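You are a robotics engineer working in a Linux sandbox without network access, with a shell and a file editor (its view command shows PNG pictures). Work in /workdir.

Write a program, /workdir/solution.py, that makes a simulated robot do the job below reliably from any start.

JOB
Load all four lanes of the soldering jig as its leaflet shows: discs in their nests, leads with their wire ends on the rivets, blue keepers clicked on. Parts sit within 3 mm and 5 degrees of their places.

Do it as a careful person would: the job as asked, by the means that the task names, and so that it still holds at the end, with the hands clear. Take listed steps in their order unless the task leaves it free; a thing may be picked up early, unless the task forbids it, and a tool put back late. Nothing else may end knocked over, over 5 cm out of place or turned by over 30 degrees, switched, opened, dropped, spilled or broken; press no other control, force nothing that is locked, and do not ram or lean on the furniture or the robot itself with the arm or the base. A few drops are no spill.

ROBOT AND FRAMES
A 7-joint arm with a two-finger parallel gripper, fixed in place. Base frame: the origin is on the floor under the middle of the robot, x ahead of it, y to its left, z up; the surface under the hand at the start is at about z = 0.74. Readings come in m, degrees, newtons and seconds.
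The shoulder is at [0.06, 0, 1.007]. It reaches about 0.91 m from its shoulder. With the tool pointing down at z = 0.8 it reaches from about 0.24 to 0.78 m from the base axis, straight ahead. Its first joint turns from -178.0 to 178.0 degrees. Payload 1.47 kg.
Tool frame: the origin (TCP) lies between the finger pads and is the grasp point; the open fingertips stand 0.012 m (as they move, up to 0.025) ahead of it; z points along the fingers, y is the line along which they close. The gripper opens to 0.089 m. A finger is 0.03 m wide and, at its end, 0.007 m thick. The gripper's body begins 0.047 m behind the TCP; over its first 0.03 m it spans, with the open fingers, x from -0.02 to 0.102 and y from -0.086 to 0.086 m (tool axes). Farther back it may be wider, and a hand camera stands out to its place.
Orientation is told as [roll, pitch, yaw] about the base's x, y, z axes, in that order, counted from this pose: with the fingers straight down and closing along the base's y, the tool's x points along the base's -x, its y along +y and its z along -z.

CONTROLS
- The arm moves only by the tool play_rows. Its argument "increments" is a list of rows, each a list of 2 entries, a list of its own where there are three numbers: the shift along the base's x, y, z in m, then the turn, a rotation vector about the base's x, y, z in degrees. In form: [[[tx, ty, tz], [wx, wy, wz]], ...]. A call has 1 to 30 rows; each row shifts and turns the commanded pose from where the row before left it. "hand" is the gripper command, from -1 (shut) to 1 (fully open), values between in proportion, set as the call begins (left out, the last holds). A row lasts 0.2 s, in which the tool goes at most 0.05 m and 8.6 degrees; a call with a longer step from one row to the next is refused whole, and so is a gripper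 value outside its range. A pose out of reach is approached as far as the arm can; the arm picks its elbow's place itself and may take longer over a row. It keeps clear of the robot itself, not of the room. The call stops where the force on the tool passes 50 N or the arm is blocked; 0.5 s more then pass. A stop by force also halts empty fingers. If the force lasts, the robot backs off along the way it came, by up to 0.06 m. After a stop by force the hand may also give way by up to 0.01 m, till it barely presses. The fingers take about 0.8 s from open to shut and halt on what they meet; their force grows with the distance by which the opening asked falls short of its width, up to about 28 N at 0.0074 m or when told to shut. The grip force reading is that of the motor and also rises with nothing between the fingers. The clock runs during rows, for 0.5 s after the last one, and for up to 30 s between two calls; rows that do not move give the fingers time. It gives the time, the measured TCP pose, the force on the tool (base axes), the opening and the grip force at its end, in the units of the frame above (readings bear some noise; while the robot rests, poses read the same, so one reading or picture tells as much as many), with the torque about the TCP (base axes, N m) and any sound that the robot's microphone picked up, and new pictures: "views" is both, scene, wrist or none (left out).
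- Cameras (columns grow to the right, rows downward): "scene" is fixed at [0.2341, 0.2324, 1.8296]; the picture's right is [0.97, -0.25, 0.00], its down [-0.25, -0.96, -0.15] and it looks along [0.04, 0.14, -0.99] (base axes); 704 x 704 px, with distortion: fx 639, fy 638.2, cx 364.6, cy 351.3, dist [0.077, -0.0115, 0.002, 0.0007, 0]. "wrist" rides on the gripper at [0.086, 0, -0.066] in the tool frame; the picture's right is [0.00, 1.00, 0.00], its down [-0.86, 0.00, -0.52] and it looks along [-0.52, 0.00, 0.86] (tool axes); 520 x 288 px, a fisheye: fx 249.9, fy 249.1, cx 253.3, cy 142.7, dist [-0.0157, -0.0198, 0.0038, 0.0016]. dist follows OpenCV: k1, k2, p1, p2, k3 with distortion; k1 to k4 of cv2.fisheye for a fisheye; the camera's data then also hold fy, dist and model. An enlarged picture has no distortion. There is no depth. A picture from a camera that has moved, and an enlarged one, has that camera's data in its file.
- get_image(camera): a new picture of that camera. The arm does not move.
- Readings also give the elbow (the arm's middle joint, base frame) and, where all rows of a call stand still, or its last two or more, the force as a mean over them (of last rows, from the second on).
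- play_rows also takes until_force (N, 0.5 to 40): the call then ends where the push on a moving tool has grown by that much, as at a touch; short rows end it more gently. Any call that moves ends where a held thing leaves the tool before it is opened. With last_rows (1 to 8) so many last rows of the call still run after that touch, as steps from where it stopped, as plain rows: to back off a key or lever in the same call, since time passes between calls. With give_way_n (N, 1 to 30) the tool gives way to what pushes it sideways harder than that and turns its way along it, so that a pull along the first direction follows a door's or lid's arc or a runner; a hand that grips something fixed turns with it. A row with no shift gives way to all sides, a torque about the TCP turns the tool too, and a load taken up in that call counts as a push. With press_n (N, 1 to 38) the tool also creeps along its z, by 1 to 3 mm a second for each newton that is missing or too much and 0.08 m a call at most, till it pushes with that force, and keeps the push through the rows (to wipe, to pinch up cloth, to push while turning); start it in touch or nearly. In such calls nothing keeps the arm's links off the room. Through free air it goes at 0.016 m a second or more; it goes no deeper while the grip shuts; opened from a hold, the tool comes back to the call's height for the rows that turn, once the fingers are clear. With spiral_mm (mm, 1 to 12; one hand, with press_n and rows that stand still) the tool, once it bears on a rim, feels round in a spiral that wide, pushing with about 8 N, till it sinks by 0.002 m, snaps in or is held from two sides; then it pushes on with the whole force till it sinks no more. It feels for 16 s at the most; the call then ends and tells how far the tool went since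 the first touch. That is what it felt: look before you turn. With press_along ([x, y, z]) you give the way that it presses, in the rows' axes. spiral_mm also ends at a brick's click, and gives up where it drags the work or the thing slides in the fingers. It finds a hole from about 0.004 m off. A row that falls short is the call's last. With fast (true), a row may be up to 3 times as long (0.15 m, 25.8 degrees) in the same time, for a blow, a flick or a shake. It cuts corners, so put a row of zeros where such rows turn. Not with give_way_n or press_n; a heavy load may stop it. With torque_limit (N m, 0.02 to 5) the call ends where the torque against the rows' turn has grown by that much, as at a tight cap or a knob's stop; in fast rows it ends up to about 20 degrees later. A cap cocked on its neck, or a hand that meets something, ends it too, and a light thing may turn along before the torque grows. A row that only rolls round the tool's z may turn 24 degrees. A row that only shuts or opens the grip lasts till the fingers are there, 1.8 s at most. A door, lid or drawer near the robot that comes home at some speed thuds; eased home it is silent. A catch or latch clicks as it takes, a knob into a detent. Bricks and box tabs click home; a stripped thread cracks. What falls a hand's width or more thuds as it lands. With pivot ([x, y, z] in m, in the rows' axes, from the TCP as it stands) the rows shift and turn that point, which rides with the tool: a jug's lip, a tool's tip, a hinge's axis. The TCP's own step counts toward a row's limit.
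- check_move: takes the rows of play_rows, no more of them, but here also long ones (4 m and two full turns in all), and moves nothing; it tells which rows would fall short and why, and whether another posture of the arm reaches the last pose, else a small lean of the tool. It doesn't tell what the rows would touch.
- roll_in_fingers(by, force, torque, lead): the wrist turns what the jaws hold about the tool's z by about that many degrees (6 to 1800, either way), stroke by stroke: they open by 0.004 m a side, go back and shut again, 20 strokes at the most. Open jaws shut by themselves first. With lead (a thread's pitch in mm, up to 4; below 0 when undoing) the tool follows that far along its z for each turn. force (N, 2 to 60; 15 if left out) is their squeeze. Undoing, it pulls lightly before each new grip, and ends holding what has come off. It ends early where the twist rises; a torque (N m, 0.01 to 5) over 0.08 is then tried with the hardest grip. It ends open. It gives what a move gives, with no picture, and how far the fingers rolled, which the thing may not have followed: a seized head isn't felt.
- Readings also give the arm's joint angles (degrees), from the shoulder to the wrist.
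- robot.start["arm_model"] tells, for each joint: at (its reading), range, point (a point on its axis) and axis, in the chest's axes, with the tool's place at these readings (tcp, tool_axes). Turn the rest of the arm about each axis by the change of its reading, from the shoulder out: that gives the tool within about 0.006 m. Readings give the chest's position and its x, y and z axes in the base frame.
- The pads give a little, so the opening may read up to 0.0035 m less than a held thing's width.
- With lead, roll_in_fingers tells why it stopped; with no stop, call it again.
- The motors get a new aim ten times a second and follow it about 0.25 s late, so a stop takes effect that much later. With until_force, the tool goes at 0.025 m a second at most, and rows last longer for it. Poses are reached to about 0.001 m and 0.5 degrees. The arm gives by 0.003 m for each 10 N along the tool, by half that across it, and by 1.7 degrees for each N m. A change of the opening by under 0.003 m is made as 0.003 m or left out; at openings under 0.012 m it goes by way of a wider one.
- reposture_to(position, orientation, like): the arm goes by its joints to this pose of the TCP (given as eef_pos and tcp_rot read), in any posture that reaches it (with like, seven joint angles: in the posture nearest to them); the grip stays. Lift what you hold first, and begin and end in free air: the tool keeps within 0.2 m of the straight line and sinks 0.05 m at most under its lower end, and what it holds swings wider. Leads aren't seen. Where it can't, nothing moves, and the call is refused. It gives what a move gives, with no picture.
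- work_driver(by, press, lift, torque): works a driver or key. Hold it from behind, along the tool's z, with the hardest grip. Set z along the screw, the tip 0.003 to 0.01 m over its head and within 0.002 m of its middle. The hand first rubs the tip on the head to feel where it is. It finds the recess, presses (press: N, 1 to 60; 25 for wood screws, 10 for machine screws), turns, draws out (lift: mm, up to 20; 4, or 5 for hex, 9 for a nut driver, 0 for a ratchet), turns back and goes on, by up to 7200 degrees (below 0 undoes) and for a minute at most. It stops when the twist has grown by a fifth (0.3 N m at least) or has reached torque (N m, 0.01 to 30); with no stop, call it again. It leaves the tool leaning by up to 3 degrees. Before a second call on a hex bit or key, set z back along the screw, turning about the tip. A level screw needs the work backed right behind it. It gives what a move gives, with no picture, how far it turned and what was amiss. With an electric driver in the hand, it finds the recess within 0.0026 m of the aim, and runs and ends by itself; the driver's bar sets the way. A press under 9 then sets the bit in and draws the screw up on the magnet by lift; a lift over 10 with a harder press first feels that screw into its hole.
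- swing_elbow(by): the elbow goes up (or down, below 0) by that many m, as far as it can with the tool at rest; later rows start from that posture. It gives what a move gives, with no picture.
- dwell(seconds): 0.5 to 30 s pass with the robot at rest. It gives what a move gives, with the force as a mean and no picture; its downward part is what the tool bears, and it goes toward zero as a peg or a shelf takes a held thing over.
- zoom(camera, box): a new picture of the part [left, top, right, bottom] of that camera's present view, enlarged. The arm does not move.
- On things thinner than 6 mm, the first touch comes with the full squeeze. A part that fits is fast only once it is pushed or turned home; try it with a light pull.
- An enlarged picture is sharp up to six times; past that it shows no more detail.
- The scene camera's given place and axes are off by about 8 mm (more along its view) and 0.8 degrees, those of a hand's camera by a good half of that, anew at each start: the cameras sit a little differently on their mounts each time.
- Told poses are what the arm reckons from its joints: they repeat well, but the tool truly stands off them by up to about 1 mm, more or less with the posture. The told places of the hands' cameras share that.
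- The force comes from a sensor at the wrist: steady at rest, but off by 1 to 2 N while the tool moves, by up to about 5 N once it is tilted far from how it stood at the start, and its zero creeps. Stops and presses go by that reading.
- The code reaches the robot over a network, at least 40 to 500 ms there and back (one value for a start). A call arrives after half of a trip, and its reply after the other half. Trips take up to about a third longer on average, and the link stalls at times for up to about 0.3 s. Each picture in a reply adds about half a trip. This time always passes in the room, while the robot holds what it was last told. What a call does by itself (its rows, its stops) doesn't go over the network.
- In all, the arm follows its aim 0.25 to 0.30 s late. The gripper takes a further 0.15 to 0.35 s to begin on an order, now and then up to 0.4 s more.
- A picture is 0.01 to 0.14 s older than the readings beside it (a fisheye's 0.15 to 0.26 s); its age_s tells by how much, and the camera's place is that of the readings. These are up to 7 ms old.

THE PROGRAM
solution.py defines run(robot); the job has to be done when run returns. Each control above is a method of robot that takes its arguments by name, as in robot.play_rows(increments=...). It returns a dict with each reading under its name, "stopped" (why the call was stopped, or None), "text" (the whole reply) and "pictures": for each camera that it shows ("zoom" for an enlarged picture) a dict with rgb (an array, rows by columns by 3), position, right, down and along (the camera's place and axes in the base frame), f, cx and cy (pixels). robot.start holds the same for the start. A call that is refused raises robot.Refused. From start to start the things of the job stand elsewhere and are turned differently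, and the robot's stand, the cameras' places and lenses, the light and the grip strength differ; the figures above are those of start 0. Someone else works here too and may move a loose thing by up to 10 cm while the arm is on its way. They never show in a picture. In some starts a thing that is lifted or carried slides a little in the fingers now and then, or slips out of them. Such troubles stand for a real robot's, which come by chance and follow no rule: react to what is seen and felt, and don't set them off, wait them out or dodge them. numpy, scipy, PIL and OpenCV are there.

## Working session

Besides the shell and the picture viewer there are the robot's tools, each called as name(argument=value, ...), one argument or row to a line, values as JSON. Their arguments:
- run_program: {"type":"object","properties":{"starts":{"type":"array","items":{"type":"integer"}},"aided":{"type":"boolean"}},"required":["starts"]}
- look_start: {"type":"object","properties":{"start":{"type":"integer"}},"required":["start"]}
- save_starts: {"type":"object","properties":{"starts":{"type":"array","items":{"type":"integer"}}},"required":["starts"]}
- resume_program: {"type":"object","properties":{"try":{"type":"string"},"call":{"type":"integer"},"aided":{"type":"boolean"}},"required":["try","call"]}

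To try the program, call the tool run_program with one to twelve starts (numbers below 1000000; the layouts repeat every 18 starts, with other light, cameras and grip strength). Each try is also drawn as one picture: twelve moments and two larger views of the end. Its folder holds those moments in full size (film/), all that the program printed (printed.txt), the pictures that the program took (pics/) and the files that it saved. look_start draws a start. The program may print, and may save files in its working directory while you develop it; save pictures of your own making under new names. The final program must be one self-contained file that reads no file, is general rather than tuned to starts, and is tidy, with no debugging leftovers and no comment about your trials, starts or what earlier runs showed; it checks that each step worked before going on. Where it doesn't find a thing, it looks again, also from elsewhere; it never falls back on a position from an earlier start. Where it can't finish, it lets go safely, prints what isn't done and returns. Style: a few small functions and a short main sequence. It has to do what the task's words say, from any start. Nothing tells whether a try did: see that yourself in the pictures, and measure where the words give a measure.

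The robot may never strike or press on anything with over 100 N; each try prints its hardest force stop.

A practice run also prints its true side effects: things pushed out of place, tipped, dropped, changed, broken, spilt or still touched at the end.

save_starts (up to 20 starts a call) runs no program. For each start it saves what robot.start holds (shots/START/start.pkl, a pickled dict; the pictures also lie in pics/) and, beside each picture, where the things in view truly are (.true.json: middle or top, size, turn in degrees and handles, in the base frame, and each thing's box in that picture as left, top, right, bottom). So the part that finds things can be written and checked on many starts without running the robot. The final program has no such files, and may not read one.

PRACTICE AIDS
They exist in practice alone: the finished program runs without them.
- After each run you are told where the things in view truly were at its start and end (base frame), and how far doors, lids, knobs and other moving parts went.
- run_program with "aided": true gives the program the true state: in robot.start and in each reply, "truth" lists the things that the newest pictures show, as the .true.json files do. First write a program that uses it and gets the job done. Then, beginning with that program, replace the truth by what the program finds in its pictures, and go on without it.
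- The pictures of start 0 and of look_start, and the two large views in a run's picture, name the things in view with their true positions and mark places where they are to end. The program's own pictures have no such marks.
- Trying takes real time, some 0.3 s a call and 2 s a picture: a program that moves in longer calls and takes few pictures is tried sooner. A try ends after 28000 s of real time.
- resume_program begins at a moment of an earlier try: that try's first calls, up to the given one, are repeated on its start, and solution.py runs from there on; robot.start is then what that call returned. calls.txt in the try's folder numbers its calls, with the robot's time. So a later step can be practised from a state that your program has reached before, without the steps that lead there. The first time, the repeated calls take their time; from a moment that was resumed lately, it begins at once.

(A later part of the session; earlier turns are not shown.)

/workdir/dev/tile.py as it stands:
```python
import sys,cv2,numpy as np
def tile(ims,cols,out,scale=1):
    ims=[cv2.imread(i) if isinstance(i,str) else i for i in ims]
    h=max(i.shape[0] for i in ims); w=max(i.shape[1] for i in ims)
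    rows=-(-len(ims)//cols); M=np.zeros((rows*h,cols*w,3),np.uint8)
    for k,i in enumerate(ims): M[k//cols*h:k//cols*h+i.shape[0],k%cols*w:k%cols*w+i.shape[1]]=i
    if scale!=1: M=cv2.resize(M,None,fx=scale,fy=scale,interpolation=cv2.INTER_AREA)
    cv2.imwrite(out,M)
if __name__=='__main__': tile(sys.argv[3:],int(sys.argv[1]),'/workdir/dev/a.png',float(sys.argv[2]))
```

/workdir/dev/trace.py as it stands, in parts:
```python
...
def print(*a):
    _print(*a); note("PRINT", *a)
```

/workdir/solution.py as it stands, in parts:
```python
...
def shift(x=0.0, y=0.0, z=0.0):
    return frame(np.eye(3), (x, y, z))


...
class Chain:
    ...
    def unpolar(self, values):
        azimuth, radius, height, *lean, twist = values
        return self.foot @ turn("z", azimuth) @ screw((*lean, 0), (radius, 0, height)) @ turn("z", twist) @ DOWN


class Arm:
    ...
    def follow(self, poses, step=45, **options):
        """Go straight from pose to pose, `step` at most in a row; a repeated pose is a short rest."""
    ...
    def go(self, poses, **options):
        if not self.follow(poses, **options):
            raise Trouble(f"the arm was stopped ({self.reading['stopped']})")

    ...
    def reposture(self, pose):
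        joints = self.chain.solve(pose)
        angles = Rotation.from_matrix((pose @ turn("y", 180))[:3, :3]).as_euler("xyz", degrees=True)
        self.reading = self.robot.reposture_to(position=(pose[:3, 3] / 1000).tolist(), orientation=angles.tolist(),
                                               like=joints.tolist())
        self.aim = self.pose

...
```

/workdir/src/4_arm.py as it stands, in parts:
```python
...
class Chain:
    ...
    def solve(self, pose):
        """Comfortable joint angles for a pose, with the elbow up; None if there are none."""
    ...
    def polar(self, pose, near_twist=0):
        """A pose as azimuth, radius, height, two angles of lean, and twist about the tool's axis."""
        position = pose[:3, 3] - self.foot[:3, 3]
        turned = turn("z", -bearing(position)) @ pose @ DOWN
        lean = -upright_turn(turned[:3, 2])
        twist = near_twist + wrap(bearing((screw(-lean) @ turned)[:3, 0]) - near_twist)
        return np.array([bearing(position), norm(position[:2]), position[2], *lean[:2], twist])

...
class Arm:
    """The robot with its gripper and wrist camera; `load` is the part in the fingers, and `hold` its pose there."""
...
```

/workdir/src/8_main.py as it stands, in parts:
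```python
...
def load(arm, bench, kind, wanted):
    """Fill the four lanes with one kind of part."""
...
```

```bash
cd /workdir && cat src/6_*.py src/7_*.py
```

```text
# ---------------------------------------------------------------- what is on the table

TABLE_HEIGHT = 740
CLUTTER_HEIGHT = 60
# The points of the jig's frame over which the table is surveyed; the later ones serve when something is missing.
STATIONS = ((-10, 170, 0), (-80, -90, 0), (50, -60, 0), (-130, 130, 0), (-140, -190, 0), (20, 290, 0))


class Bench:
    """The jig, the other fixtures by their shapes, the parts, and the lie of the ground between them."""

    def __init__(self, jig, foot):
        self.jig, self.parts = jig, []
        self.fixtures = {JIG: jig, COLUMN: foot @ shift(z=jig[2, 3])}
        self.ground = np.zeros((Chart.SIZE * Chart.CELL,) * 2, np.float32)

    def things(self, but=None):
        return [(part.kind.shape, part.pose) for part in self.parts if part is not but]

    def terrain(self, margin=4, but=None):
        return Terrain(self.jig, self.ground, [*self.fixtures.items(), *self.things(but)], margin)

    def relief(self, things, margin):
        return Terrain(self.jig, 0 * self.ground, things, margin)

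    def loose(self, kind=None):
        return [part for part in self.parts if part.lane is None and kind in (None, part.kind)]

    def empty_lanes(self, kind):
        return [lane for lane in LANES if not any(part.kind is kind and part.lane == lane for part in self.parts)]


class Terrain:
    """The heights of the ground and of (shape, pose) pairs on it, widened by a margin, in cells of one millimetre."""

    def __init__(self, jig, ground, things, margin):
        self.jig, self.table, self.heights = jig, jig[2, 3], ground.copy()
        for shape, pose in things:
            points = place(pose, shape.cloud)
            np.maximum.at(self.heights, self.cells(points), np.float32(points[:, 2] - self.table))
        self.heights = cv2.erode(cv2.dilate(self.heights, np.ones((2 * margin + 5,) * 2)), np.ones((5, 5)))

    def cells(self, points):
        cells = np.round(place(inv(self.jig), points)[:, 1::-1]).astype(int) + len(self.heights) // 2
        return tuple(np.clip(cells, 0, len(self.heights) - 1).T)

    def under(self, points):
        return self.heights[self.cells(points)]

    def gap(self, points):
        return (points[:, 2] - self.table - self.under(points)).min()


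def station(arm, jig, point):
    """A reachable pose from which the camera overlooks the table around a point of the jig's frame."""
    for lean, distance in ((28, 520), (22, 500), (38, 520), (14, 470), (50, 520)):
        pose = arm.facing(place(jig, point), frame(jig[:3, :3], 0) @ turn("y", -lean) @ DOWN, distance, -9)
        if arm.chain.solve(pose) is not None:
            return pose
    raise Trouble("the arm cannot overlook the table")


def panorama(arm):
    return [arm.zoom(left, 0, 200) for left in (63, 243)]


def find_jig(arm):
    """Look for the jig from above, first where the scene camera points; gives its rough pose and a view of it."""
    scene = camera_pose(arm.robot.start["pictures"]["scene"])
    azimuth, radius = arm.chain.polar(scene @ shift(z=(TABLE_HEIGHT - scene[2, 3]) / scene[2, 2]))[:2]
    arm.go([shift(z=max(TABLE_HEIGHT + 340 - arm.aim[2, 3], 0)) @ arm.aim])
    for swing, radius in [(0, max(radius, 400)), *product(spread_out(120, 30), (420, 580))]:
        guess = arm.chain.unpolar([np.clip(azimuth + swing, -160, 160), radius, TABLE_HEIGHT, 0, 0, 0]) @ DOWN
        arm.reposture(station(arm, guess, (0, 0, 0)))
        arm.wait(2, hand=1)
        views = panorama(arm)
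        for spot in Chart(views, guess @ shift(z=PLATE_TOP)).find(jig_score, 3):
            jig = fit(JIG, views, spot @ shift(z=-PLATE_TOP), (0.5, 0.5, 1, 3, 3, 9))
            if likeness(JIG, views, jig) > 0.3:
                return jig, views[0]
    raise Trouble("the jig was not found")


def reconcile(told_mount, jig, sightings):
    """The camera's mount and the level jig that best agree with (tool pose, jig pose seen by the camera) pairs."""
    marks = box((-200, 80), (-80, 80), (20,))

    def poses(values):
        return told_mount @ screw(values[:3], values[3:6]), level(jig) @ screw((0, 0, values[6]), values[7:])

    def misses(values):
        mount, pose = poses(values)
        return np.r_[np.ravel([place(tool @ mount @ seen - pose, marks) for tool, seen in sightings]),
                     values[:3] / 0.6, values[3:6] / 10]

    return poses(least_squares(misses, np.zeros(10), loss="soft_l1").x)


def calibrate(arm, jig, view):
    """Work out how the camera truly sits on the hand by seeing the jig from several sides; gives the bench."""
    sightings = [(view.tool, inv(view.camera) @ jig)]
    outward = bearing((jig - arm.chain.foot)[:3, 3])
    for twist, lean in ((75, 25), (0, 0), (-75, 25), (-40, 0), (40, 25), (90, 0), (-90, 0)):
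        pose = arm.facing(place(jig, (-70, 0, 0)), turn("z", outward + twist) @ turn("y", -lean) @ DOWN, 290, -8)
        terrain = Bench(level(jig), arm.chain.foot).terrain()
        if arm.route(pose, terrain):
            arm.travel(pose, terrain)
            view = arm.zoom(109, 0, 288)
            seen = fit(JIG, [view], level(jig), (0.5, 0.5, 0.6, 5, 5, 6))
            if likeness(JIG, [view], seen) > 0.25:
                sightings.append((view.tool, inv(view.camera) @ seen))
                arm.mount, jig = reconcile(arm.told_mount, jig, sightings)
        if len(sightings) == 4:
            return Bench(jig, arm.chain.foot)
    raise Trouble("the jig could not be measured")


def take_stock(bench, views):
    """Bring the bench up to date with views of the whole table."""
    origin = bench.jig @ shift(z=PLATE_TOP)
    for spot in Chart(views, origin).find(leaflet_score, 3):
        bench.fixtures[LEAFLET] = spot @ shift(z=-PLATE_TOP)
    chart = Chart(views, origin, [(LEAFLET, bench.fixtures[LEAFLET])] if LEAFLET in bench.fixtures else [])
    chart.erase(JIG, bench.jig, ("other", "brown"))
    for spot in chart.find(rest_score, 3):
        bench.fixtures[REST] = fit(REST, views, spot @ shift(z=-PLATE_TOP), (0, 0, 1, 3, 3, 0))
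        chart.erase(REST, bench.fixtures[REST], ("other",))
    known = bench.loose()
    bench.parts = [part for part in bench.parts
                   if part.lane is not None and likeness(part.kind.shape, views, part.pose) > 0.15]
    for part in bench.parts:
        chart.erase(part.kind.shape, part.pose)
    for kind in (LEAD, KEEPER, DISC):
        for spot in chart.find(*kind.template):
            if len(bench.loose(kind)) < len(bench.empty_lanes(kind)):
                pose = locate(kind, views, spot, bench.jig[2, 3])
                if pose is not None:
                    same = [part for part in known if part.kind is kind and norm((part.pose - pose)[:3, 3]) < 15]
                    bench.parts.append(Part(kind, pose, tries=same[0].tries if same else Counter()))
                    chart.erase(kind.shape, pose)
    clutter = cv2.morphologyEx(chart.layers["other"], cv2.MORPH_OPEN, np.ones((9, 9)))
    brink = 1 - cv2.erode(np.float32(chart.top), np.ones((25, 25)))
    bench.ground = np.kron(np.where(clutter, CLUTTER_HEIGHT, -brink / 2), np.ones((Chart.CELL,) * 2, np.float32))


def survey(arm, bench, wanted):
    """Look over the table from two places, and from more while the leaflet or a wanted kind of part is missing."""
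    views = []
    arm.grip(FULL_OPENING)
    for point in STATIONS:
        arm.travel(station(arm, bench.jig, point), bench.terrain())
        pair = panorama(arm)
        seen = refine(JIG, pair, bench.jig, (0.15, 0.15, 0.3, 2, 2, 1))
        for view in pair:
            view.camera = bench.jig @ inv(seen) @ view.camera
        views = pair + views[:2]
        if len(views) > 2:
            take_stock(bench, views)
            if LEAFLET in bench.fixtures and all(len(bench.loose(k)) == len(bench.empty_lanes(k)) for k in wanted):
                return
    if LEAFLET not in bench.fixtures:
        raise Trouble("the leaflet was not found")


# ---------------------------------------------------------------- choosing the next move

# How far the fingers open beyond a part's width, and how far they keep from other things: roomy, or else tight.
FITS = ((14, 4), (8, 1), (4, 0))


@dataclass
class Move:
    """A part to be taken to a lane, or else to a better place, where it will then settle."""
    part: Part
    grasp: Grasp
    opening: float
    goal: np.ndarray
    settled: np.ndarray
    lane: float = None


@lru_cache(maxsize=None)
def hand_cloud(width, opening):
    return np.vstack([HAND.cloud, fingers(round(width)).cloud, fingers(round(opening)).cloud])


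class Planner:
    """Finds moves for one part, with a given play of the fingers and margin to other things."""

    def __init__(self, arm, bench, part, play, margin):
        self.chain, self.bench, self.part, self.play = arm.chain, bench, part, play
        self.terrain = bench.terrain(margin, but=part)
        self.others = [(other.kind.shape, other.pose) for other in bench.loose() if other is not part]

    def allows(self, pose, grasp):
        """Whether the hand can come down on the part at this pose, and shut and open there."""
        tool = pose @ grasp.pose
        return (tool[2, 2] < -0.4 and abs(self.chain.polar(tool)[3]) < 35
                and self.terrain.gap(place(tool, hand_cloud(grasp.width, grasp.width + self.play))) > 0.3
                and all(self.chain.solve(shift(z=rise) @ tool) is not None for rise in (0, 70)))

    def covered(self):
        """Whether a loose part lies on the part."""
        points = self.part.points
        return (self.bench.relief(self.others, 1).under(points) > points[:, 2] - self.terrain.table + 9).any()

    def grasps(self, dearest=np.inf):
        part = self.part
        ranked = sorted(part.kind.grasps, key=lambda grasp: grasp.cost + part.tries[grasp] / 2)
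        return (grasp for grasp in ranked if grasp.cost < dearest and self.allows(part.pose, grasp))

    def to_lane(self):
        part, jig = self.part, self.bench.jig
        lanes = sorted(self.bench.empty_lanes(part.kind), key=lambda y: -abs(y - (inv(jig) @ part.pose)[1, 3]))
        seats = [(lane, jig @ shift(y=lane) @ seat) for lane, seat in product(lanes, part.kind.seats)]
        taken = self.bench.relief(self.others, 6)
        seats = [(lane, seat) for lane, seat in seats if not taken.under(place(seat, part.kind.shape.cloud)).any()]
        for grasp in self.grasps(FIT_FOR_LANES) if seats else ():
            for lane, seat in sorted(seats, key=lambda item: abs(self.chain.polar(item[1] @ grasp.pose)[5]) > 90):
                if self.allows(seat, grasp):
                    return Move(part, grasp, grasp.width + self.play, seat, seat, lane)

    def free_places(self, axes):
        """Poses with these axes, seen from the arm's foot, in which the part touches the bare table; the best first."""
        kind = self.part.kind
        poses = self.spots @ lowered(kind, axes @ shift(*np.negative(kind.heart)), 0)
        points = place(poses, kind.shape.cloud[::len(kind.shape.cloud) // 150])
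        return poses[~self.floor.under(points.reshape(-1, 3)).reshape(len(poses), -1).any(1)]

    @cached_property
    def floor(self):
        return self.bench.terrain(14, but=self.part)

    @cached_property
    def spots(self):
        spots = np.array([self.chain.foot @ turn("z", azimuth) @ shift(radius, 0, self.floor.table)
                          for azimuth, radius in product(range(-165, 166, 3), range(400, 680, 25))])
        points = spots[:, :3, 3]
        costs = (norm(points - self.part.pose[:3, 3], axis=1) / 2 + RANDOM.uniform(0, 30, len(spots))
                 + abs(norm(points[:, :2] - self.chain.foot[:2, 3], axis=1) - 540))
        return np.array([spots[k] for k in costs.argsort() if not self.floor.under(points[[k]])])

    def aside(self, grasps):
        """A move to a free place where the part is easy to take again, upright if that can be managed."""
        part = self.part
        resting = frame(squared(part.kind, part.pose)[:3, :3], 0)
        slant = inv(screw(upright_turn(resting[:3, 2])) @ resting) @ resting
        slants = [(slant, slant)]
        if tilt(slant[:3, 2]) > 45:
            slants.insert(0, (between(np.eye(4), slant, TIPPING / tilt(slant[:3, 2])), np.eye(4)))
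        handy = [grasp for grasp in part.kind.grasps if grasp.cost < 0.7]
        for (released, settled), grasp in product(slants, grasps):
            def awkwardness(heading):
                *_, sideways, inward, twist = self.chain.polar(self.spots[0] @ heading @ released @ grasp.pose)
                return abs(sideways) + max(inward, 0) + abs(twist) / 20

            for heading in sorted((turn("z", angle) for angle in range(0, 360, 20)), key=awkwardness)[:12]:
                for goal in self.free_places(heading @ released)[:25]:
                    after = lowered(part.kind, goal @ inv(released) @ settled, self.floor.table)
                    if self.allows(goal, grasp) and any(self.allows(after, again) for again in handy):
                        return Move(part, grasp, grasp.width + self.play, goal, after)


def plan(arm, bench, kind, parts):
    """The next move towards filling the lanes with this kind: straight there, or else by way of a better place."""
    def planners(chosen):
        for sizes, part in product(FITS, sorted(chosen, key=lambda part: part.tries.total())):
            planner = Planner(arm, bench, part, *sizes)
            if not planner.covered():
                yield planner

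    own = [part for part in parts if part.kind is kind]
    for planner in planners(own):
        if move := planner.to_lane():
            return move
    seats = bench.relief([(kind.shape, bench.jig @ shift(y=y) @ kind.seats[0]) for y in bench.empty_lanes(kind)], 20)
    fellows = bench.relief([(kind.shape, part.pose) for part in bench.loose(kind)], 30)
    for chosen in ([part for part in parts if seats.under(part.points).any()], own,
                   [part for part in parts if part not in own and fellows.under(part.points).any()]):
        for planner in planners(chosen):
            if move := planner.aside(list(islice(planner.grasps(), 6))):
                return move
    raise Trouble(f"no {kind.name} can be taken to a lane")
```

```bash
cd /workdir && cat src/8_*.py; cat dev/lib.py dev/hook.py dev/build.sh dev/trace.py dev/save_bench.py dev/log.sh dev/sub.py; ls runs
```

```text
# ---------------------------------------------------------------- handling the parts

def seat_error(kind, pose, seat):
    """How far a pose is off a seat, in millimetres and degrees."""
    return (norm(place(pose, kind.shape.middle) - place(seat, kind.shape.middle)), norm(turn_vector(inv(seat) @ pose)))


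def jig_as_seen(bench, views):
    return refine(JIG, views, bench.jig, (0.1, 0.1, 0.2, 1, 1, 0.4), (2, 1.5, 1, 0.7))


def examine(arm, bench, part, tool):
    """Measure a part closely from two places, with the hand turned about as it is to hold it; gives the views."""
    target, terrain, views = place(part.pose, part.kind.focus), bench.terrain(), []
    overhead = turn("z", bearing(target - arm.chain.foot[:3, 3])) @ turn("y", -31) @ DOWN
    for axes, distance, side in product((frame(tool[:3, :3], 0), overhead), (175, 240), (0, 65, -65)):
        pose = arm.facing(target, axes, distance, -5) @ shift(y=side)
        if len(views) < 2 and arm.route(pose, terrain):
            arm.travel(pose, terrain)
            views.append(arm.look(np.vstack([place(part.pose, part.kind.shape.corners) + side
                                             for side in box(*[(-12, 12)] * 3)])))
            views[-1].covers += bench.things(but=part)
    pose = locate(part.kind, views, level(part.pose, part.kind.heart), bench.jig[2, 3]) if len(views) == 2 else None
    if pose is None:
        raise Trouble(f"the {part.kind.name} is not where it was")
    part.pose = pose
    return views


def pick(arm, bench, move):
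    part, tool = move.part, move.part.pose @ move.grasp.pose
    arm.grip(move.opening)
    arm.travel(shift(z=22) @ tool, bench.terrain(1, but=part))
    if not arm.follow([tool], step=5, until_force=4) and arm.pose[2, 3] > tool[2, 3] + 1.5:
        raise Trouble(f"the fingers met something on their way to the {part.kind.name}")
    arm.grip(0)
    arm.load, arm.hold = part, inv(arm.pose) @ part.pose
    arm.hold[1, 3] -= (arm.hold @ move.grasp.pose)[1, 3]
    if abs(arm.opening - move.grasp.width) > 2:
        arm.load = None
        arm.grip(move.opening)
        raise Trouble(f"the fingers did not shut squarely on the {part.kind.name}")
    arm.go([shift(z=20) @ arm.aim], step=10)


def measure_hold(arm, bench, goal):
    """See how the part sits in the fingers; gives the view."""
    kind, guess = arm.load.kind, arm.pose @ arm.hold
    if arm.opening < 5:
        raise Trouble(f"the {kind.name} slipped out of the fingers")
    view = arm.look(np.vstack([place(pose, kind.shape.corners) + side
                               for pose in (guess, goal) for side in box(*[(-10, 10)] * 3)]))
    guess = view.tool @ arm.hold
    spot = level(guess, kind.focus)
    steady = refine(kind.shape, [view], guess, kind.steady)
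    slid = fit(kind.shape, [view], spot, kind.slide, [inv(spot) @ guess])
    pose = slid if likeness(kind.shape, [view], slid) > likeness(kind.shape, [view], steady) + 0.1 else steady
    note("  steady", _pp(steady, guess), "%.2f" % likeness(kind.shape, [view], steady), "slid", _pp(slid, guess), "%.2f" % likeness(kind.shape, [view], slid))
    if likeness(kind.shape, [view], pose) < 0.25:
        raise Trouble(f"the {kind.name} has turned in the fingers")
    arm.hold = inv(view.tool) @ pose
    view.covers += [(kind.shape, pose), *bench.things(but=arm.load)]
    return view


def click_on(arm, tool):
    """Feel for the pins, then press the keeper home."""
    if arm.pose[2, 3] > tool[2, 3] + 4:
        arm.wait(5, press_n=12, spiral_mm=4)
    if arm.pose[2, 3] > tool[2, 3] + 4:
        raise Trouble("the keeper did not go onto its pins")
    arm.heard = ""
    arm.wait(8, press_n=32)
    arm.aim = arm.pose


def put(arm, bench, move):
    part, goal = move.part, move.goal
    terrain = bench.terrain(1, but=part)
    arm.travel(shift(z=20) @ goal @ inv(arm.hold), terrain)
    view = measure_hold(arm, bench, goal)
    if move.lane is not None:
        goal = jig_as_seen(bench, [view]) @ inv(bench.jig) @ goal
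    tool = goal @ inv(arm.hold)
    if terrain.gap(place(tool, hand_cloud(move.grasp.width, move.opening))) < -1 or arm.chain.solve(tool) is None:
        raise Trouble(f"the {part.kind.name} has slid too far in the fingers")
    arm.go([shift(z=17) @ tool] * 2, step=5)
    arm.follow([shift(z=-1) @ tool], step=4, until_force=3)
    if part.kind is KEEPER and move.lane is not None:
        click_on(arm, tool)
    arm.grip(move.opening)
    arm.load, part.pose = None, move.settled
    arm.go([shift(z=25) @ arm.aim], step=12)


def check(arm, bench, move):
    """Make sure that the part sits in its lane."""
    part, kind = move.part, move.part.kind
    views = examine(arm, bench, part, move.goal @ move.grasp.pose)
    for view in views:
        view.covers.append((kind.shape, part.pose))
    lane = jig_as_seen(bench, views) @ shift(y=move.lane)
    off, askew = min((seat_error(kind, part.pose, lane @ seat) for seat in kind.seats), key=lambda error: error[1])
    if off > 2.2 or askew > 4:
        raise Trouble(f"the {kind.name} is {off:.1f} mm and {askew:.1f} degrees off its place")
    if kind is KEEPER and not arm.heard.endswith(("snap", "click")):
        raise Trouble("the keeper did not click")
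    part.pose, part.lane = move.goal, move.lane


def advance(arm, bench, kind):
    """Make one move towards filling the lanes with this kind of part."""
    move = plan(arm, bench, kind, bench.loose())
    examine(arm, bench, move.part, move.part.pose @ move.grasp.pose)
    move = plan(arm, bench, kind, [move.part])
    move.part.tries[move.grasp] += 1
    pick(arm, bench, move)
    put(arm, bench, move)
    if move.lane is not None:
        check(arm, bench, move)


def let_go(arm, bench):
    """Set down what the fingers still hold, and rise."""
    if arm.load and arm.opening > 5:
        grasp = Grasp(inv(arm.hold), arm.opening, 0)
        arm.load.pose = arm.pose @ arm.hold
        move = Planner(arm, bench, arm.load, *FITS[0]).aside([grasp])
        if move:
            arm.travel(shift(z=25) @ move.goal @ grasp.pose, bench.terrain(1, but=arm.load))
        arm.follow([shift(z=-80) @ arm.aim], step=5, until_force=3)
        arm.grip(arm.opening + 14)
    arm.load = None
    arm.follow([shift(z=40) @ arm.aim], step=15)


def load(arm, bench, kind, wanted):
    """Fill the four lanes with one kind of part."""
    for _ in range(14):
        try:
            if bench.empty_lanes(kind):
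                advance(arm, bench, kind)
            if not bench.empty_lanes(kind):
                survey(arm, bench, wanted)
                if not bench.empty_lanes(kind):
                    return
        except Trouble as trouble:
            print(f"Trying again: {trouble}.")
            let_go(arm, bench)
            survey(arm, bench, [kind])
    raise Trouble(f"the {kind.name}s could not all be loaded")


def run(robot):
    arm = Arm(robot)
    bench = calibrate(arm, *find_jig(arm))
    survey(arm, bench, [DISC, LEAD])
    load(arm, bench, DISC, [LEAD])
    load(arm, bench, LEAD, [KEEPER])
    load(arm, bench, KEEPER, [])
import glob,pickle,json,sys,time,re
sys.path.insert(0,'/workdir/dev')
from tile import tile
exec(''.join(open(f).read() for f in sorted(glob.glob('/workdir/src/[1-9]_*.py'))))
np.set_printoptions(precision=2,suppress=True,linewidth=170)
def draw(view,rgb,things,count=900):
    im=(255*(rgb[:,:,::-1]/255.)**.8).astype('uint8').copy()
    for shape,pose,col in things:
        P,_,_=view.outline(shape,pose,count)
        for u in view.project(P): im[int(round(u[1])),int(round(u[0]))]=col
    return im
import os
def load_run(folder):
    folder=folder if folder.startswith('/') else '/workdir/runs/'+folder
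    L=pickle.load(open(folder+'/calls.pkl','rb')); files=iter(sorted(glob.glob(folder+'/pics/*_zoom.png')))
    L[0][2]['pictures']['wrist']['rgb']=np.zeros((288,520,3),'uint8')
    for n,k,v in L:
        if n=='zoom': v['pictures']['zoom']['file']=next(files)
    return L
def picture(v):
    p=dict(v['pictures']['zoom']); p['rgb']=cv2.imread(p['file'])[:,:,::-1].copy(); return p
class Replay:
    Refused=ValueError
    def __init__(s,folder): s.L=load_run(folder); s.start=s.L[0][2]; s.i=0
    def __getattr__(s,n):
        def f(**k):
            s.i+=1; m,_,v=s.L[s.i]; assert m==n,(s.i,m,n)
            return {**v,'pictures':{'zoom':picture(v)}} if n=='zoom' else v
        return f
def views_of(L,mount=None):
    """call number -> view, with .rgb"""
    class R: start=L[0][2]
    a=Arm(R); out={}; w=89
    for i,(n,k,v) in enumerate(L):
        w=1000*v.get('width',w/1000)
        if n=='zoom':
            p=picture(v); out[i]=View(p,camera_pose(p)@inv(a.told_mount),a.told_mount if mount is None else mount,w); out[i].rgb=p['rgb']
    return a,out
def truth(n): return json.load(open(f'/workdir/shots/{n}/pics/000_scene.true.json'))['things']
def bench_of(n):
    d=pickle.load(open(f'/workdir/dev/bench{n}.pkl','rb'))
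    class R: start=d['start']
    a=Arm(R); a.mount=d['mount']; b=Bench(d['jig'],a.chain.foot); b.ground=d['ground']; b.fixtures[LEAFLET]=d['leaflet']
    if d['rest'] is not None: b.fixtures[REST]=d['rest']
    b.parts=[Part({k.name:k for k in (DISC,LEAD,KEEPER)}[k],p) for k,p in d['parts']]
    for p in b.parts:
        flat=lowered(p.kind,p.pose if p.kind is LEAD else squared(p.kind,p.pose),b.jig[2,3])
        if p.kind is not LEAD or flat[2,3]>p.pose[2,3]: p.pose=flat
    return a,b
def hmap(b):
    h=b.terrain(1).heights; im=cv2.applyColorMap(np.uint8(np.clip(h*3+30,0,255)*(h>=0)),cv2.COLORMAP_TURBO); return np.rot90(im[::-1][60:1060,200:900][::-1],1)[:,::-1].copy()
def pic(run,call):
    return f'/workdir/runs/{run}/pics/%03d_zoom.png'%call


# ---- development recorder
import pickle as _pickle, time as _time, traceback as _tb
_run = run
LOG = []
def note(*a):
    open("log.txt", "a").write("%6.1f " % _T[0] + " ".join(str(x) for x in a) + "\n")
_T = [0.0]
class _Rec:
    def __init__(s, r): s.r, s.start, s.Refused = r, r.start, r.Refused; LOG.append(("start", {}, s.slim(r.start)))
    def slim(s, v): return {**v, "pictures": {k: {**p, "rgb": None} for k, p in v.get("pictures", {}).items()}}
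    def __getattr__(s, n):
        def f(**k):
            v = getattr(s.r, n)(**k); LOG.append((n, k, s.slim(v))); _T[0] = v.get("time_s", _T[0])
            if v.get("stopped") or v.get("heard"): note("  call", len(LOG) - 1, n, {a: b for a, b in k.items() if a != "increments"}, str(v.get("stopped"))[:40], v.get("eef_pos"), v.get("ft_force"), v.get("heard"))
            return v
        return f
def run(robot):
    np.set_printoptions(precision=1, suppress=True, linewidth=200)
    t = _time.process_time()
    try: _run(_Rec(robot))
    except Exception: print(_tb.format_exc()[-900:])
    finally:
        _pickle.dump(LOG, open("calls.pkl", "wb")); print("sim %.0f cpu %.0f calls %d pics %d" % (_T[0], _time.process_time() - t, len(LOG), sum(c[0] == "zoom" for c in LOG)))
#!/bin/bash
# build.sh [extra.py ...]  : development build (with recorder)
cd /workdir; cat src/[1-9]_*.py "$@" dev/hook.py > solution.py; python3 -m py_compile solution.py && wc -l solution.py


# ---- development tracing
def _pp(pose, ref=None):
    if ref is not None: pose = inv(ref) @ pose
    return "%s %s" % (pose[:3, 3].round(1), turn_vector(pose).round(1))
def _wrap(name, before=None, after=None):
    f = globals()[name]
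    def g(*a, **k):
        s = before(*a, **k) if before else None
        r = f(*a, **k)
        if after: after(s, r, *a, **k)
        return r
    globals()[name] = g
def _desc(s, m, arm, b, kind, parts):
    t = m.part.pose @ m.grasp.pose; g = m.goal @ m.grasp.pose
    if len(parts) == 1: note("MOVE %s c%.1f o%d lane %s pick %s put %s from %s to %s" % (m.part.kind.name, m.grasp.cost, m.opening - m.grasp.width, m.lane, arm.chain.polar(t).round().astype(int)[[1, 3, 4, 5]], arm.chain.polar(g).round().astype(int)[[1, 3, 4, 5]], (inv(b.jig) @ m.part.pose)[:3, 3].astype(int), (inv(b.jig) @ m.settled)[:2, 3].astype(int)))
_wrap("plan", None, _desc)
_wrap("examine", lambda arm, b, p, t: p.pose, lambda s, v, arm, b, p, t: note(" examine #%d" % (len(LOG) - 1), _pp(p.pose, s), "like %.2f" % likeness(p.kind.shape, v, p.pose)))
_wrap("pick", None, lambda s, r, arm, b, m: note(" picked w %.1f" % arm.opening, _pp(arm.hold @ m.grasp.pose)))
_wrap("measure_hold", lambda arm, b, g: arm.hold, lambda s, v, arm, b, g: note(" hold #%d" % (len(LOG) - 1), _pp(arm.hold, s), "w %.1f" % arm.opening))
_wrap("jig_as_seen", None, lambda s, r, b, v: note(" jig", _pp(r, b.jig)))
_wrap("seat_error", None, lambda s, r, k, p, seat: note(" seat", _pp(p, seat)) if r[1] < 90 else None)
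_wrap("survey", None, lambda s, r, arm, b, w: (note("SURVEY #%d" % (len(LOG) - 1), "".join(p.kind.name[0].upper() if p.lane else p.kind.name[0] for p in b.parts)), save_bench(arm, b, "bench_%03d.pkl" % len(LOG))))
_print = print
def print(*a):
    _print(*a); note("PRINT", *a)


def save_bench(arm, bench, name="bench.pkl"):
    import pickle
    start = {**arm.robot.start, "pictures": {"wrist": arm.robot.start["pictures"]["wrist"]}}
    pickle.dump(dict(start=start, mount=arm.mount, jig=bench.jig, ground=bench.ground, leaflet=bench.fixtures.get(LEAFLET), rest=bench.fixtures.get(REST),
                     parts=[(p.kind.name, p.pose) for p in bench.parts]), open(name, "wb"))
#!/bin/bash
# log.sh run from to [grep -v pattern]
awk -v a=$2 -v b=$3 '$1>=a && $1<=b' /workdir/runs/$1/log.txt | grep -Ev "${4:- jig | hold }" | sed 's/\. / /g; s/\.\]/]/g; s/-0 /0 /g; s/  */ /g; s/\[ /[/g; s/ \]/]/g; s/stopped in row/row/; s/: the force on the tool / F /; s/play_rows//; s/ None$//; s/PRINT Trying again://; s/.until_force.: /uf/' | cut -c1-135
def sub(f,a,b,n=1):
    f='/workdir/'+f if '/' in f else __import__('glob').glob('/workdir/src/%s_*.py'%f)[0]
    s=open(f).read(); assert a in s,(f,a); open(f,'w').write(s.replace(a,b) if n==0 else s.replace(a,b,n))
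002_start1
003_start4
004_start4
005_start4
006_start4
008_start4
009_start4
010_start0
010_start1
010_start11
010_start13
010_start15
010_start2
010_start3
010_start5
010_start6
010_start7
010_start8
010_start9
011_start0
011_start1
011_start2
011_start3
011_start4
011_start5
011_start6
011_start9
012_start10
012_start11
012_start12
012_start13
012_start14
012_start15
012_start16
012_start17
012_start7
012_start8
013_start14
013_start7
014_start11
014_start14
014_start17
014_start7
```

View /workdir/start0/pics/000_scene.png

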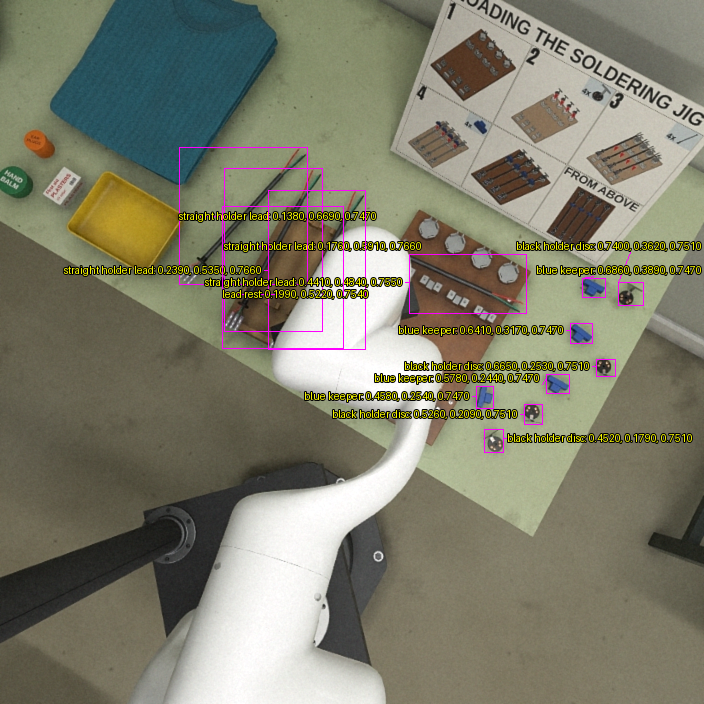

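```bash
cd /workdir && cat > dev/joints.py <<'E'
import sys; sys.path.insert(0,'/workdir/dev')
from lib import *
for run in sys.argv[1:]:
    L=pickle.load(open('/workdir/runs/%s/calls.pkl'%run,'rb'))
    class R: start=L[0][2]
    R.start['pictures']['wrist']['rgb']=np.zeros((288,520,3),'uint8')
    a=Arm(R); out=[]; last=None
    for i,(n,k,v) in enumerate(L):
        if 'joint angles' in v:
            a.reading=v; q=np.array(v['joint angles']); 
            short='short' in v.get('text','')
            bad=abs(q[2])>40 or abs(q[4])>100
            if short or bad!=last:
                s=a.chain.solve(a.pose)
                print(run,i,'%.0f'%v['time_s'],n,'SHORT' if short else '',q.round().astype(int),None if s is None else s.round().astype(int),a.chain.polar(a.pose).round().astype(int))
            last=bad
E
python3 dev/joints.py 014_start7 014_start11 014_start14 014_start17 | cut -c1-190 | head -90
```

```text
014_start7 0 0 start  [-43 -15  24 126   6  67 158] [-17 -13   0 126   0  67 163] [ -17  405  996    0    0 -163]
014_start7 6 15 play_rows  [ 23 -34 -50 146   0  58 -91] [ -25  -21   -6  145   25   63 -113] [-17 338 937  25  -2  86]
014_start7 8 21 play_rows  [ 10 -18 -16 138  -6  59   4] [ -7 -17   0 138   0  58  -1] [ -7 374 943   0   0   1]
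014_start7 19 59 play_rows  [ -7  36 -44  97  19  81 144] [-42  28   0  97  -3  78 160] [ -44  481  851   -3   23 -157]
014_start7 29 81 play_rows  [ 10  12 -28 127   4  40  79] [-17  10   0 127  -5  40  85] [-19 478 842  -3  -2 -80]
014_start7 40 105 play_rows  [ -12   18  -41  126   51   52 -124] [ -52   13    1  128   39   45 -117] [-41 472 828  26  -6  77]
014_start7 42 108 play_rows  [ -18   29  -38  111   54   60 -124] [ -55   23    4  113   35   48 -113] [-43 535 828  27  -5  79]
014_start7 55 132 play_rows  [ 43  -2 -45 153   1   1  -4] [  2  -1  -2 153  10   2 -10] [ -2 455 850   1 -27   2]
014_start7 78 175 play_rows  [  -9   59  -32   55   29   74 -161] [ -25   54    0   56    0   70 -150] [-25 690 841   0   1 150]
014_start7 87 195 play_rows  [ 20  54 -59  94  51  63 -30] [-24  35   0  97   0  48   0] [-24 597 801   0  -1   0]
014_start7 114 240 play_rows  [ 21 -47   7 132  -8  69  27] [ 26 -46   4 132 -11  70  30] [  23  333 1162  -11  -26  -23]
014_start7 120 262 play_rows  [ 40 -43 -56 160 -44  58 -46] [-14 -26   1 163  -2  44 -79] [-14 284 852  -2   0  81]
014_start7 154 327 play_rows  [ 75 -24 -35 156 -19  46  54] [ 41 -20   0 156   0  44  40] [ 41 318 860   0   0 -40]
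014_start7 159 334 play_rows  [ 80  -7 -46 152  -8  33  40] [ 36  -5   0 152   1  32  34] [ 36 352 808   0   0 -34]
014_start7 173 360 play_rows  [ 64 -30 -31 160 -20  48  50] [ 35 -26   0 161   0  45  34] [ 35 292 860   0   0 -34]
014_start7 178 368 play_rows  [ 70 -12 -42 156 -14  33  38] [ 30  -9   0 157   1  32  28] [ 30 330 809   0   0 -29]
014_start7 194 395 play_rows  [ 45 -47  -7 132 -23  74  42] [ 26 -46   4 132 -11  70  30] [  23  333 1161  -11  -26  -23]
014_start7 200 417 play_rows  [ 46 -49 -49 160 -39  65  29] [ -3 -33   0 163   0  52  -3] [ -3 263 873   0   2   3]
014_start7 239 484 play_rows  [ 56 -48 -12 131 -30  77  48] [ 26 -47   4 132 -11  70  31] [  23  332 1162  -11  -26  -23]
014_start7 245 506 play_rows  [ 75 -82 -81 124 -78  92 -48] [-29   7   0 131   0  42 -97] [-29 452 841   0   0  97]
014_start7 260 538 play_rows SHORT [ 138  -19 -175  114   -1   45  175] [-21  20 -17 114  10  45 168] [ -37  529  841    1   -1 -175]
014_start7 286 595 play_rows  [ 58 -48 -14 131 -31  78  48] [ 26 -46   4 132 -11  70  30] [  23  332 1161  -11  -26  -23]
014_start7 292 615 play_rows  [ 86 -73 -90 108 -74  85  -7] [-29  19   0 114   0  46 -50] [-29 525 839   0   0  50]
014_start7 307 646 play_rows SHORT [ 144  -19 -175  115   -1   45  175] [-15  20 -17 115   9  45 168] [ -31  528  840    1   -2 -175]
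014_start7 318 680 play_rows  [ 59 -49 -14 131 -32  78  49] [ 26 -47   4 133 -11  70  30] [  23  332 1162  -11  -26  -23]
014_start7 324 702 play_rows  [ 112  -17 -140  119  -14   47  175] [-31  13   0 119   1  46 164] [ -30  507  862    1   -1 -166]
014_start7 325 703 play_rows SHORT [ 145  -18 -175  116   -1   46  175] [-13  19 -18 116   9  47 168] [ -30  520  845    1   -1 -175]
014_start7 363 787 play_rows SHORT [ 132  -15 -175  121   -1   43  175] [-23  16 -21 120   9  44 168] [ -43  503  841    1   -1 -175]
014_start7 402 876 play_rows SHORT [ 135  -19 -175  115   -1   45  176] [-23  20 -18 115  10  45 168] [ -40  527  841    1   -1 -175]
014_start7 427 932 play_rows  [ 48 -47  -9 131 -25  75  43] [ 26 -47   4 132 -11  70  30] [  23  332 1162  -11  -26  -23]
014_start7 436 965 play_rows  [ 89 -19 -80 136 -24  50  26] [  7  -3   0 137   0  46   7] [  7 409 871   0   1  -7]
014_start7 459 1006 play_rows  [ 60 -49 -15 131 -32  78  50] [ 26 -47   4 133 -11  69  31] [  23  332 1161  -11  -26  -23]
014_start7 468 1040 play_rows  [ 95 -42 -82 133 -47  64  40] [  6  -4   0 137   0  48   5] [  6 409 878   0   1  -5]
014_start7 511 1122 play_rows  [ 68 -50 -18 130 -36  82  54] [ 26 -47   4 132 -11  70  31] [  23  332 1161  -11  -26  -23]
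014_start7 546 1255 play_rows  [121 -46 -42 114 -58  96  78] [ 43 -27   3 119 -20  69  50] [  37  419 1162  -17  -23  -37]
014_start7 551 1269 play_rows  [108 -65 -29 126 -57 107  73] [ 26 -47   4 132 -11  70  30] [  23  332 1162  -11  -26  -23]
014_start11 0 0 start  [ 91 -12   1 121   0  71 -89] [ 91 -12   0 121   0  71 -89] [  91  415 1020    0    0   89]
014_start11 19 54 play_rows  [ 70  58 -42  70   9  69 102] [ 48  50  -4  69 -24  71 118] [  37  639  819  -27    5 -100]
014_start11 24 62 play_rows  [ 57  68 -39  51  10  73  99] [ 42  62  -5  51 -23  75 111] [ 31 685 801 -27   2 -95]
014_start11 76 160 play_rows  [ 17  57  42  74  -8  58 -85] [  39   49    6   73   26   61 -102] [ 51 669 820  27  -4  81]
014_start11 82 170 play_rows  [ 24  62  40  70  -9  53 -82] [ 44  55   7  69  26  56 -99] [ 56 690 779  26  -7  76]
014_start11 84 173 play_rows  [ 24  61  40  70  -9  55 -81] [ 44  54   7  69  26  58 -98] [ 56 690 799  26  -7  76]
014_start11 85 177 play_rows  [ 43  28   3 116 -10   8  10] [ 48  28  -1 116  -2   8   3] [ 47 627 820  -1 -27  -1]
014_start11 142 285 play_rows  [ 35 -16  43 108  -4  61  36] [ 85 -11   1 107 -20  63  46] [  79  506 1153  -15  -23  -34]
014_start11 145 289 play_rows  [ 38 -46   7 134   6  63  -2] [ 49 -45   1 134  -2  63   4] [  48  352 1153   -2  -28   -3]
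014_start11 169 341 play_rows  [ 26 -20  50 108   1  61  32] [ 85 -11   1 107 -20  63  46] [  79  506 1152  -15  -23  -33]
014_start11 172 346 play_rows  [ 33 -46  10 134  10  64  -6] [ 49 -45   0 134  -2  63   4] [  48  352 1152   -1  -28   -3]
014_start11 215 423 play_rows  [ 32 -18  46 108  -3  61  35] [ 85 -11   1 107 -20  64  47] [  79  506 1153  -16  -23  -34]
014_start11 218 428 play_rows  [ 36 -46   8 134   8  64  -4] [ 49 -45   0 134  -1  64   4] [  48  352 1153   -1  -28   -3]
014_start11 261 505 play_rows  [ 35 -17  43 108  -4  61  36] [ 85 -11   1 107 -20  64  46] [  79  506 1153  -15  -23  -34]
014_start11 264 509 play_rows  [ 38 -46   7 134   6  64  -2] [ 49 -45   1 134  -2  63   4] [  48  353 1153   -2  -28   -3]
014_start11 310 621 play_rows  [  71   32  -41  106   26   52 -166] [  35   25    0  107    0   48 -148] [ 35 555 832   0   0 149]
014_start11 312 623 play_rows  [  71   38  -38   95   27   56 -160] [  40   32    0   96    0   52 -143] [ 40 591 833   0   0 144]
014_start11 319 640 play_rows  [  99   40  -58  137  172   41 -140] [ 36  41   0 143   0 -66   0] [ 36 540 796   0 -62   0]
014_start11 328 661 play_rows SHORT [  17   83   90   51   95  -95 -175] [ 39  25   0 106   0  48 -24] [ 39 559 835   0   0  24]
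014_start11 329 662 play_rows SHORT [  16   83   90   52   95  -95 -175] [ 39  25   0 106   0  48 -25] [ 39 558 835   0   0  25]
014_start11 332 665 play_rows SHORT [  15   82   90   54   95  -94 -175] [ 39  25   0 107  -1  48 -26] [ 39 557 835   0  -1  26]
014_start11 333 666 play_rows SHORT [  14   82   90   57   95  -94 -175] [ 39  24   0 108   0  47 -27] [ 39 555 834   0  -1  27]
014_start11 336 670 play_rows SHORT [  14   80   91   56   97  -96 -175] [ 39  22   0 107   0  50 -27] [ 39 553 860   0  -1  27]
014_start11 344 697 play_rows SHORT [ -12   63  114  106  108  -95 -175] [ 44 -21   0 133  -2  51 -52] [  44  433 1030   -1  -17   53]
014_start11 347 700 play_rows SHORT [ -12   63  114  106  108  -95 -175] [ 44 -22   0 134  -2  51 -52] [  44  433 1029   -1  -17   53]
014_start11 350 704 play_rows SHORT [ -12   63  114  106  108  -95 -175] [ 44 -22   0 134  -2  51 -52] [  44  433 1028   -2  -17   53]
014_start11 351 705 play_rows SHORT [ -12   63  114  107  108  -94 -175] [ 44 -22   0 135  -2  50 -52] [  44  433 1025   -1  -17   54]
014_start11 352 706 play_rows SHORT [ -12   64  114  108  107  -95 -176] [ 44 -22   0 135  -1  49 -53] [  44  433 1024   -1  -18   54]
014_start11 355 710 play_rows SHORT [ -12   63  114  107  107  -95 -175] [ 44 -22   0 134  -2  51 -52] [  44  432 1030   -1  -18   54]
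014_start11 357 717 play_rows SHORT [  94   34  -22   36  175  -96 -130] [ 86  -9   0  99 -20  77  62] [  77  485 1174  -17  -16  -51]
014_start11 363 734 play_rows SHORT [ 165  -59  -64  108  110  -95 -175] [ 43 -26   1 134  -4  53 -51] [  43  419 1048   -3  -18   54]
014_start11 366 737 play_rows SHORT [ 164  -59  -64  108  110  -95 -176] [ 43 -26   1 135  -4  53 -51] [  43  418 1047   -3  -18   54]
014_start11 369 741 play_rows SHORT [ 164  -59  -64  108  110  -94 -176] [ 43 -26   1 135  -4  53 -51] [  42  419 1046   -3  -18   54]
014_start11 370 742 play_rows SHORT [ 164  -60  -64  109  110  -94 -176] [ 43 -26   1 135  -4  52 -52] [  43  418 1044   -3  -18   55]
014_start11 371 743 play_rows SHORT [ 165  -61  -64  109  109  -95 -176] [ 43 -26   1 136  -3  52 -52] [  43  419 1041   -3  -19   55]
014_start11 374 747 play_rows SHORT [ 164  -60  -64  109  109  -95 -175] [ 44 -27   1 135  -4  52 -51] [  43  417 1047   -3  -19   55]
014_start11 376 751 play_rows SHORT [ 176  -28  -87   92  134  -80 -165] [ 57 -23   1 125 -11  60 -14] [  53  434 1088   -9  -18   22]
014_start11 382 768 play_rows SHORT [ 149  -61  -57  111  113  -95 -176] [ 31 -32   0 136   2  55 -57] [  31  399 1070    2  -20   55]
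014_start11 384 769 play_rows SHORT [ 149  -61  -57  111  112  -94 -176] [ 31 -32   0 137   2  55 -57] [  31  399 1068    1  -21   55]
014_start11 387 774 play_rows SHORT [ 149  -61  -57  112  113  -94 -175] [ 31 -32   0 137   2  55 -57] [  32  398 1067    1  -21   55]
014_start11 388 776 play_rows SHORT [ 150  -64  -57  114  110  -94 -176] [ 32 -32   0 139   2  52 -59] [  33  400 1052    2  -21   57]
014_start11 389 777 play_rows SHORT [ 150  -64  -57  115  110  -94 -176] [ 32 -32   0 140   2  51 -59] [  33  400 1050    1  -21   58]
014_start11 392 781 play_rows SHORT [ 150  -63  -57  114  110  -94 -176] [ 33 -32   0 139   1  52 -58] [  33  400 1055    1  -21   57]
014_start11 394 786 play_rows SHORT [ 175  -22  -90   88  139  -81 -151] [ 57 -24   2 122 -12  64   5] [  54  428 1121  -10  -20    4]
014_start11 409 819 play_rows SHORT [ 175  -77  -87   96   90  -84 -122] [ 40  11  -1 128  -4  25   8] [ 39 529 857  -2 -16  -4]
014_start11 415 837 play_rows SHORT [ 156  -76  -71  104   97  -95 -175] [ 25  -7   0 133   3  40 -55] [ 26 474 948   2 -15  52]
014_start11 418 839 play_rows SHORT [ 156  -76  -71  104   97  -94 -176] [ 26  -8   0 133   3  40 -55] [ 26 473 948   2 -15  52]
014_start11 421 843 play_rows SHORT [ 156  -76  -71  105   97  -94 -175] [ 26  -8   0 133   3  40 -55] [ 26 472 947   2 -15  52]
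014_start11 422 844 play_rows SHORT [ 156  -76  -72  105   97  -94 -176] [ 26  -8   0 134   3  39 -55] [ 26 472 947   2 -15  52]
014_start11 425 849 play_rows SHORT [ 156  -75  -71  104   98  -95 -175] [ 26  -9   0 133   2  41 -54] [ 26 471 959   1 -15  52]
014_start11 427 853 play_rows SHORT [ 175  -47  -86   92  116  -87 -148] [ 45 -12   1 125 -11  54  -6] [  42  470 1029   -8  -15   15]
014_start11 433 871 play_rows SHORT [ 176  -79  -87   75   98  -95 -149] [ 30  16   0 115  -2  47  -9] [ 29 524 863  -1  -2  11]
014_start11 438 878 play_rows SHORT [ 175  -82  -87   73   96  -95 -148] [ 28  19   0 114   0  46  -8] [ 28 528 846   0  -1   8]
014_start11 439 879 play_rows SHORT [ 175  -84  -86   74   94  -95 -146] [ 29  19   0 115   0  44  -7] [ 29 527 835   0  -1   7]Exception ignored on flushing sys.stdout:
BrokenPipeError: [Errno 32] Broken pipe
```

```bash
cd /workdir && cat > dev/t_post.py <<'E'


def run(robot):
    arm = Arm(robot); c = arm.chain
    def show(s):
        q = np.array(arm.reading["joint angles"]); w = c.solve(arm.pose)
        print("%-6s t%5.1f" % (s, arm.reading["time_s"]), q.round().astype(int), None if w is None else w.round().astype(int), (arm.pose-arm.aim)[:3,3].round(1), 'short' in arm.reading["text"])
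    P = [(23, 332, 1162, -11, -26, -23), (-29, 452, 1040, 0, 0, 97), (-29, 525, 1000, 0, 0, -150), (0, 540, 1000, 0, -62, 0), (-20, 560, 1000, 0, 0, 24), (10, 400, 1000, 25, 0, -90)]
    arm.go([shift(z=100) @ arm.aim]); arm.reposture(c.unpolar(P[0])); show("start")
    for a, b in zip(P, P[1:]):
        a, b = np.array(a, float), np.array(b, float)
        arm.follow([c.unpolar(v) for v in np.linspace(a, b, int(norm((b - a) / (5, 44, 44, 7.5, 7.5, 7.5))) + 2)]); show("rows")
        try:
            arm.reading = robot.swing_elbow(by=0.5); show("swing")
        except robot.Refused as e: print(e)
    print(arm.reading["text"][:300])
    for b in P:
        arm.aim = c.unpolar(b)
        try:
            goal = arm.aim; arm.reposture(goal); arm.aim = goal; show("repost")
        except robot.Refused as e: print(e)
    print(arm.reading["text"][:300])
E
cat src/[1-4]_*.py dev/t_post.py > solution.py
```

```text
(no output)
```

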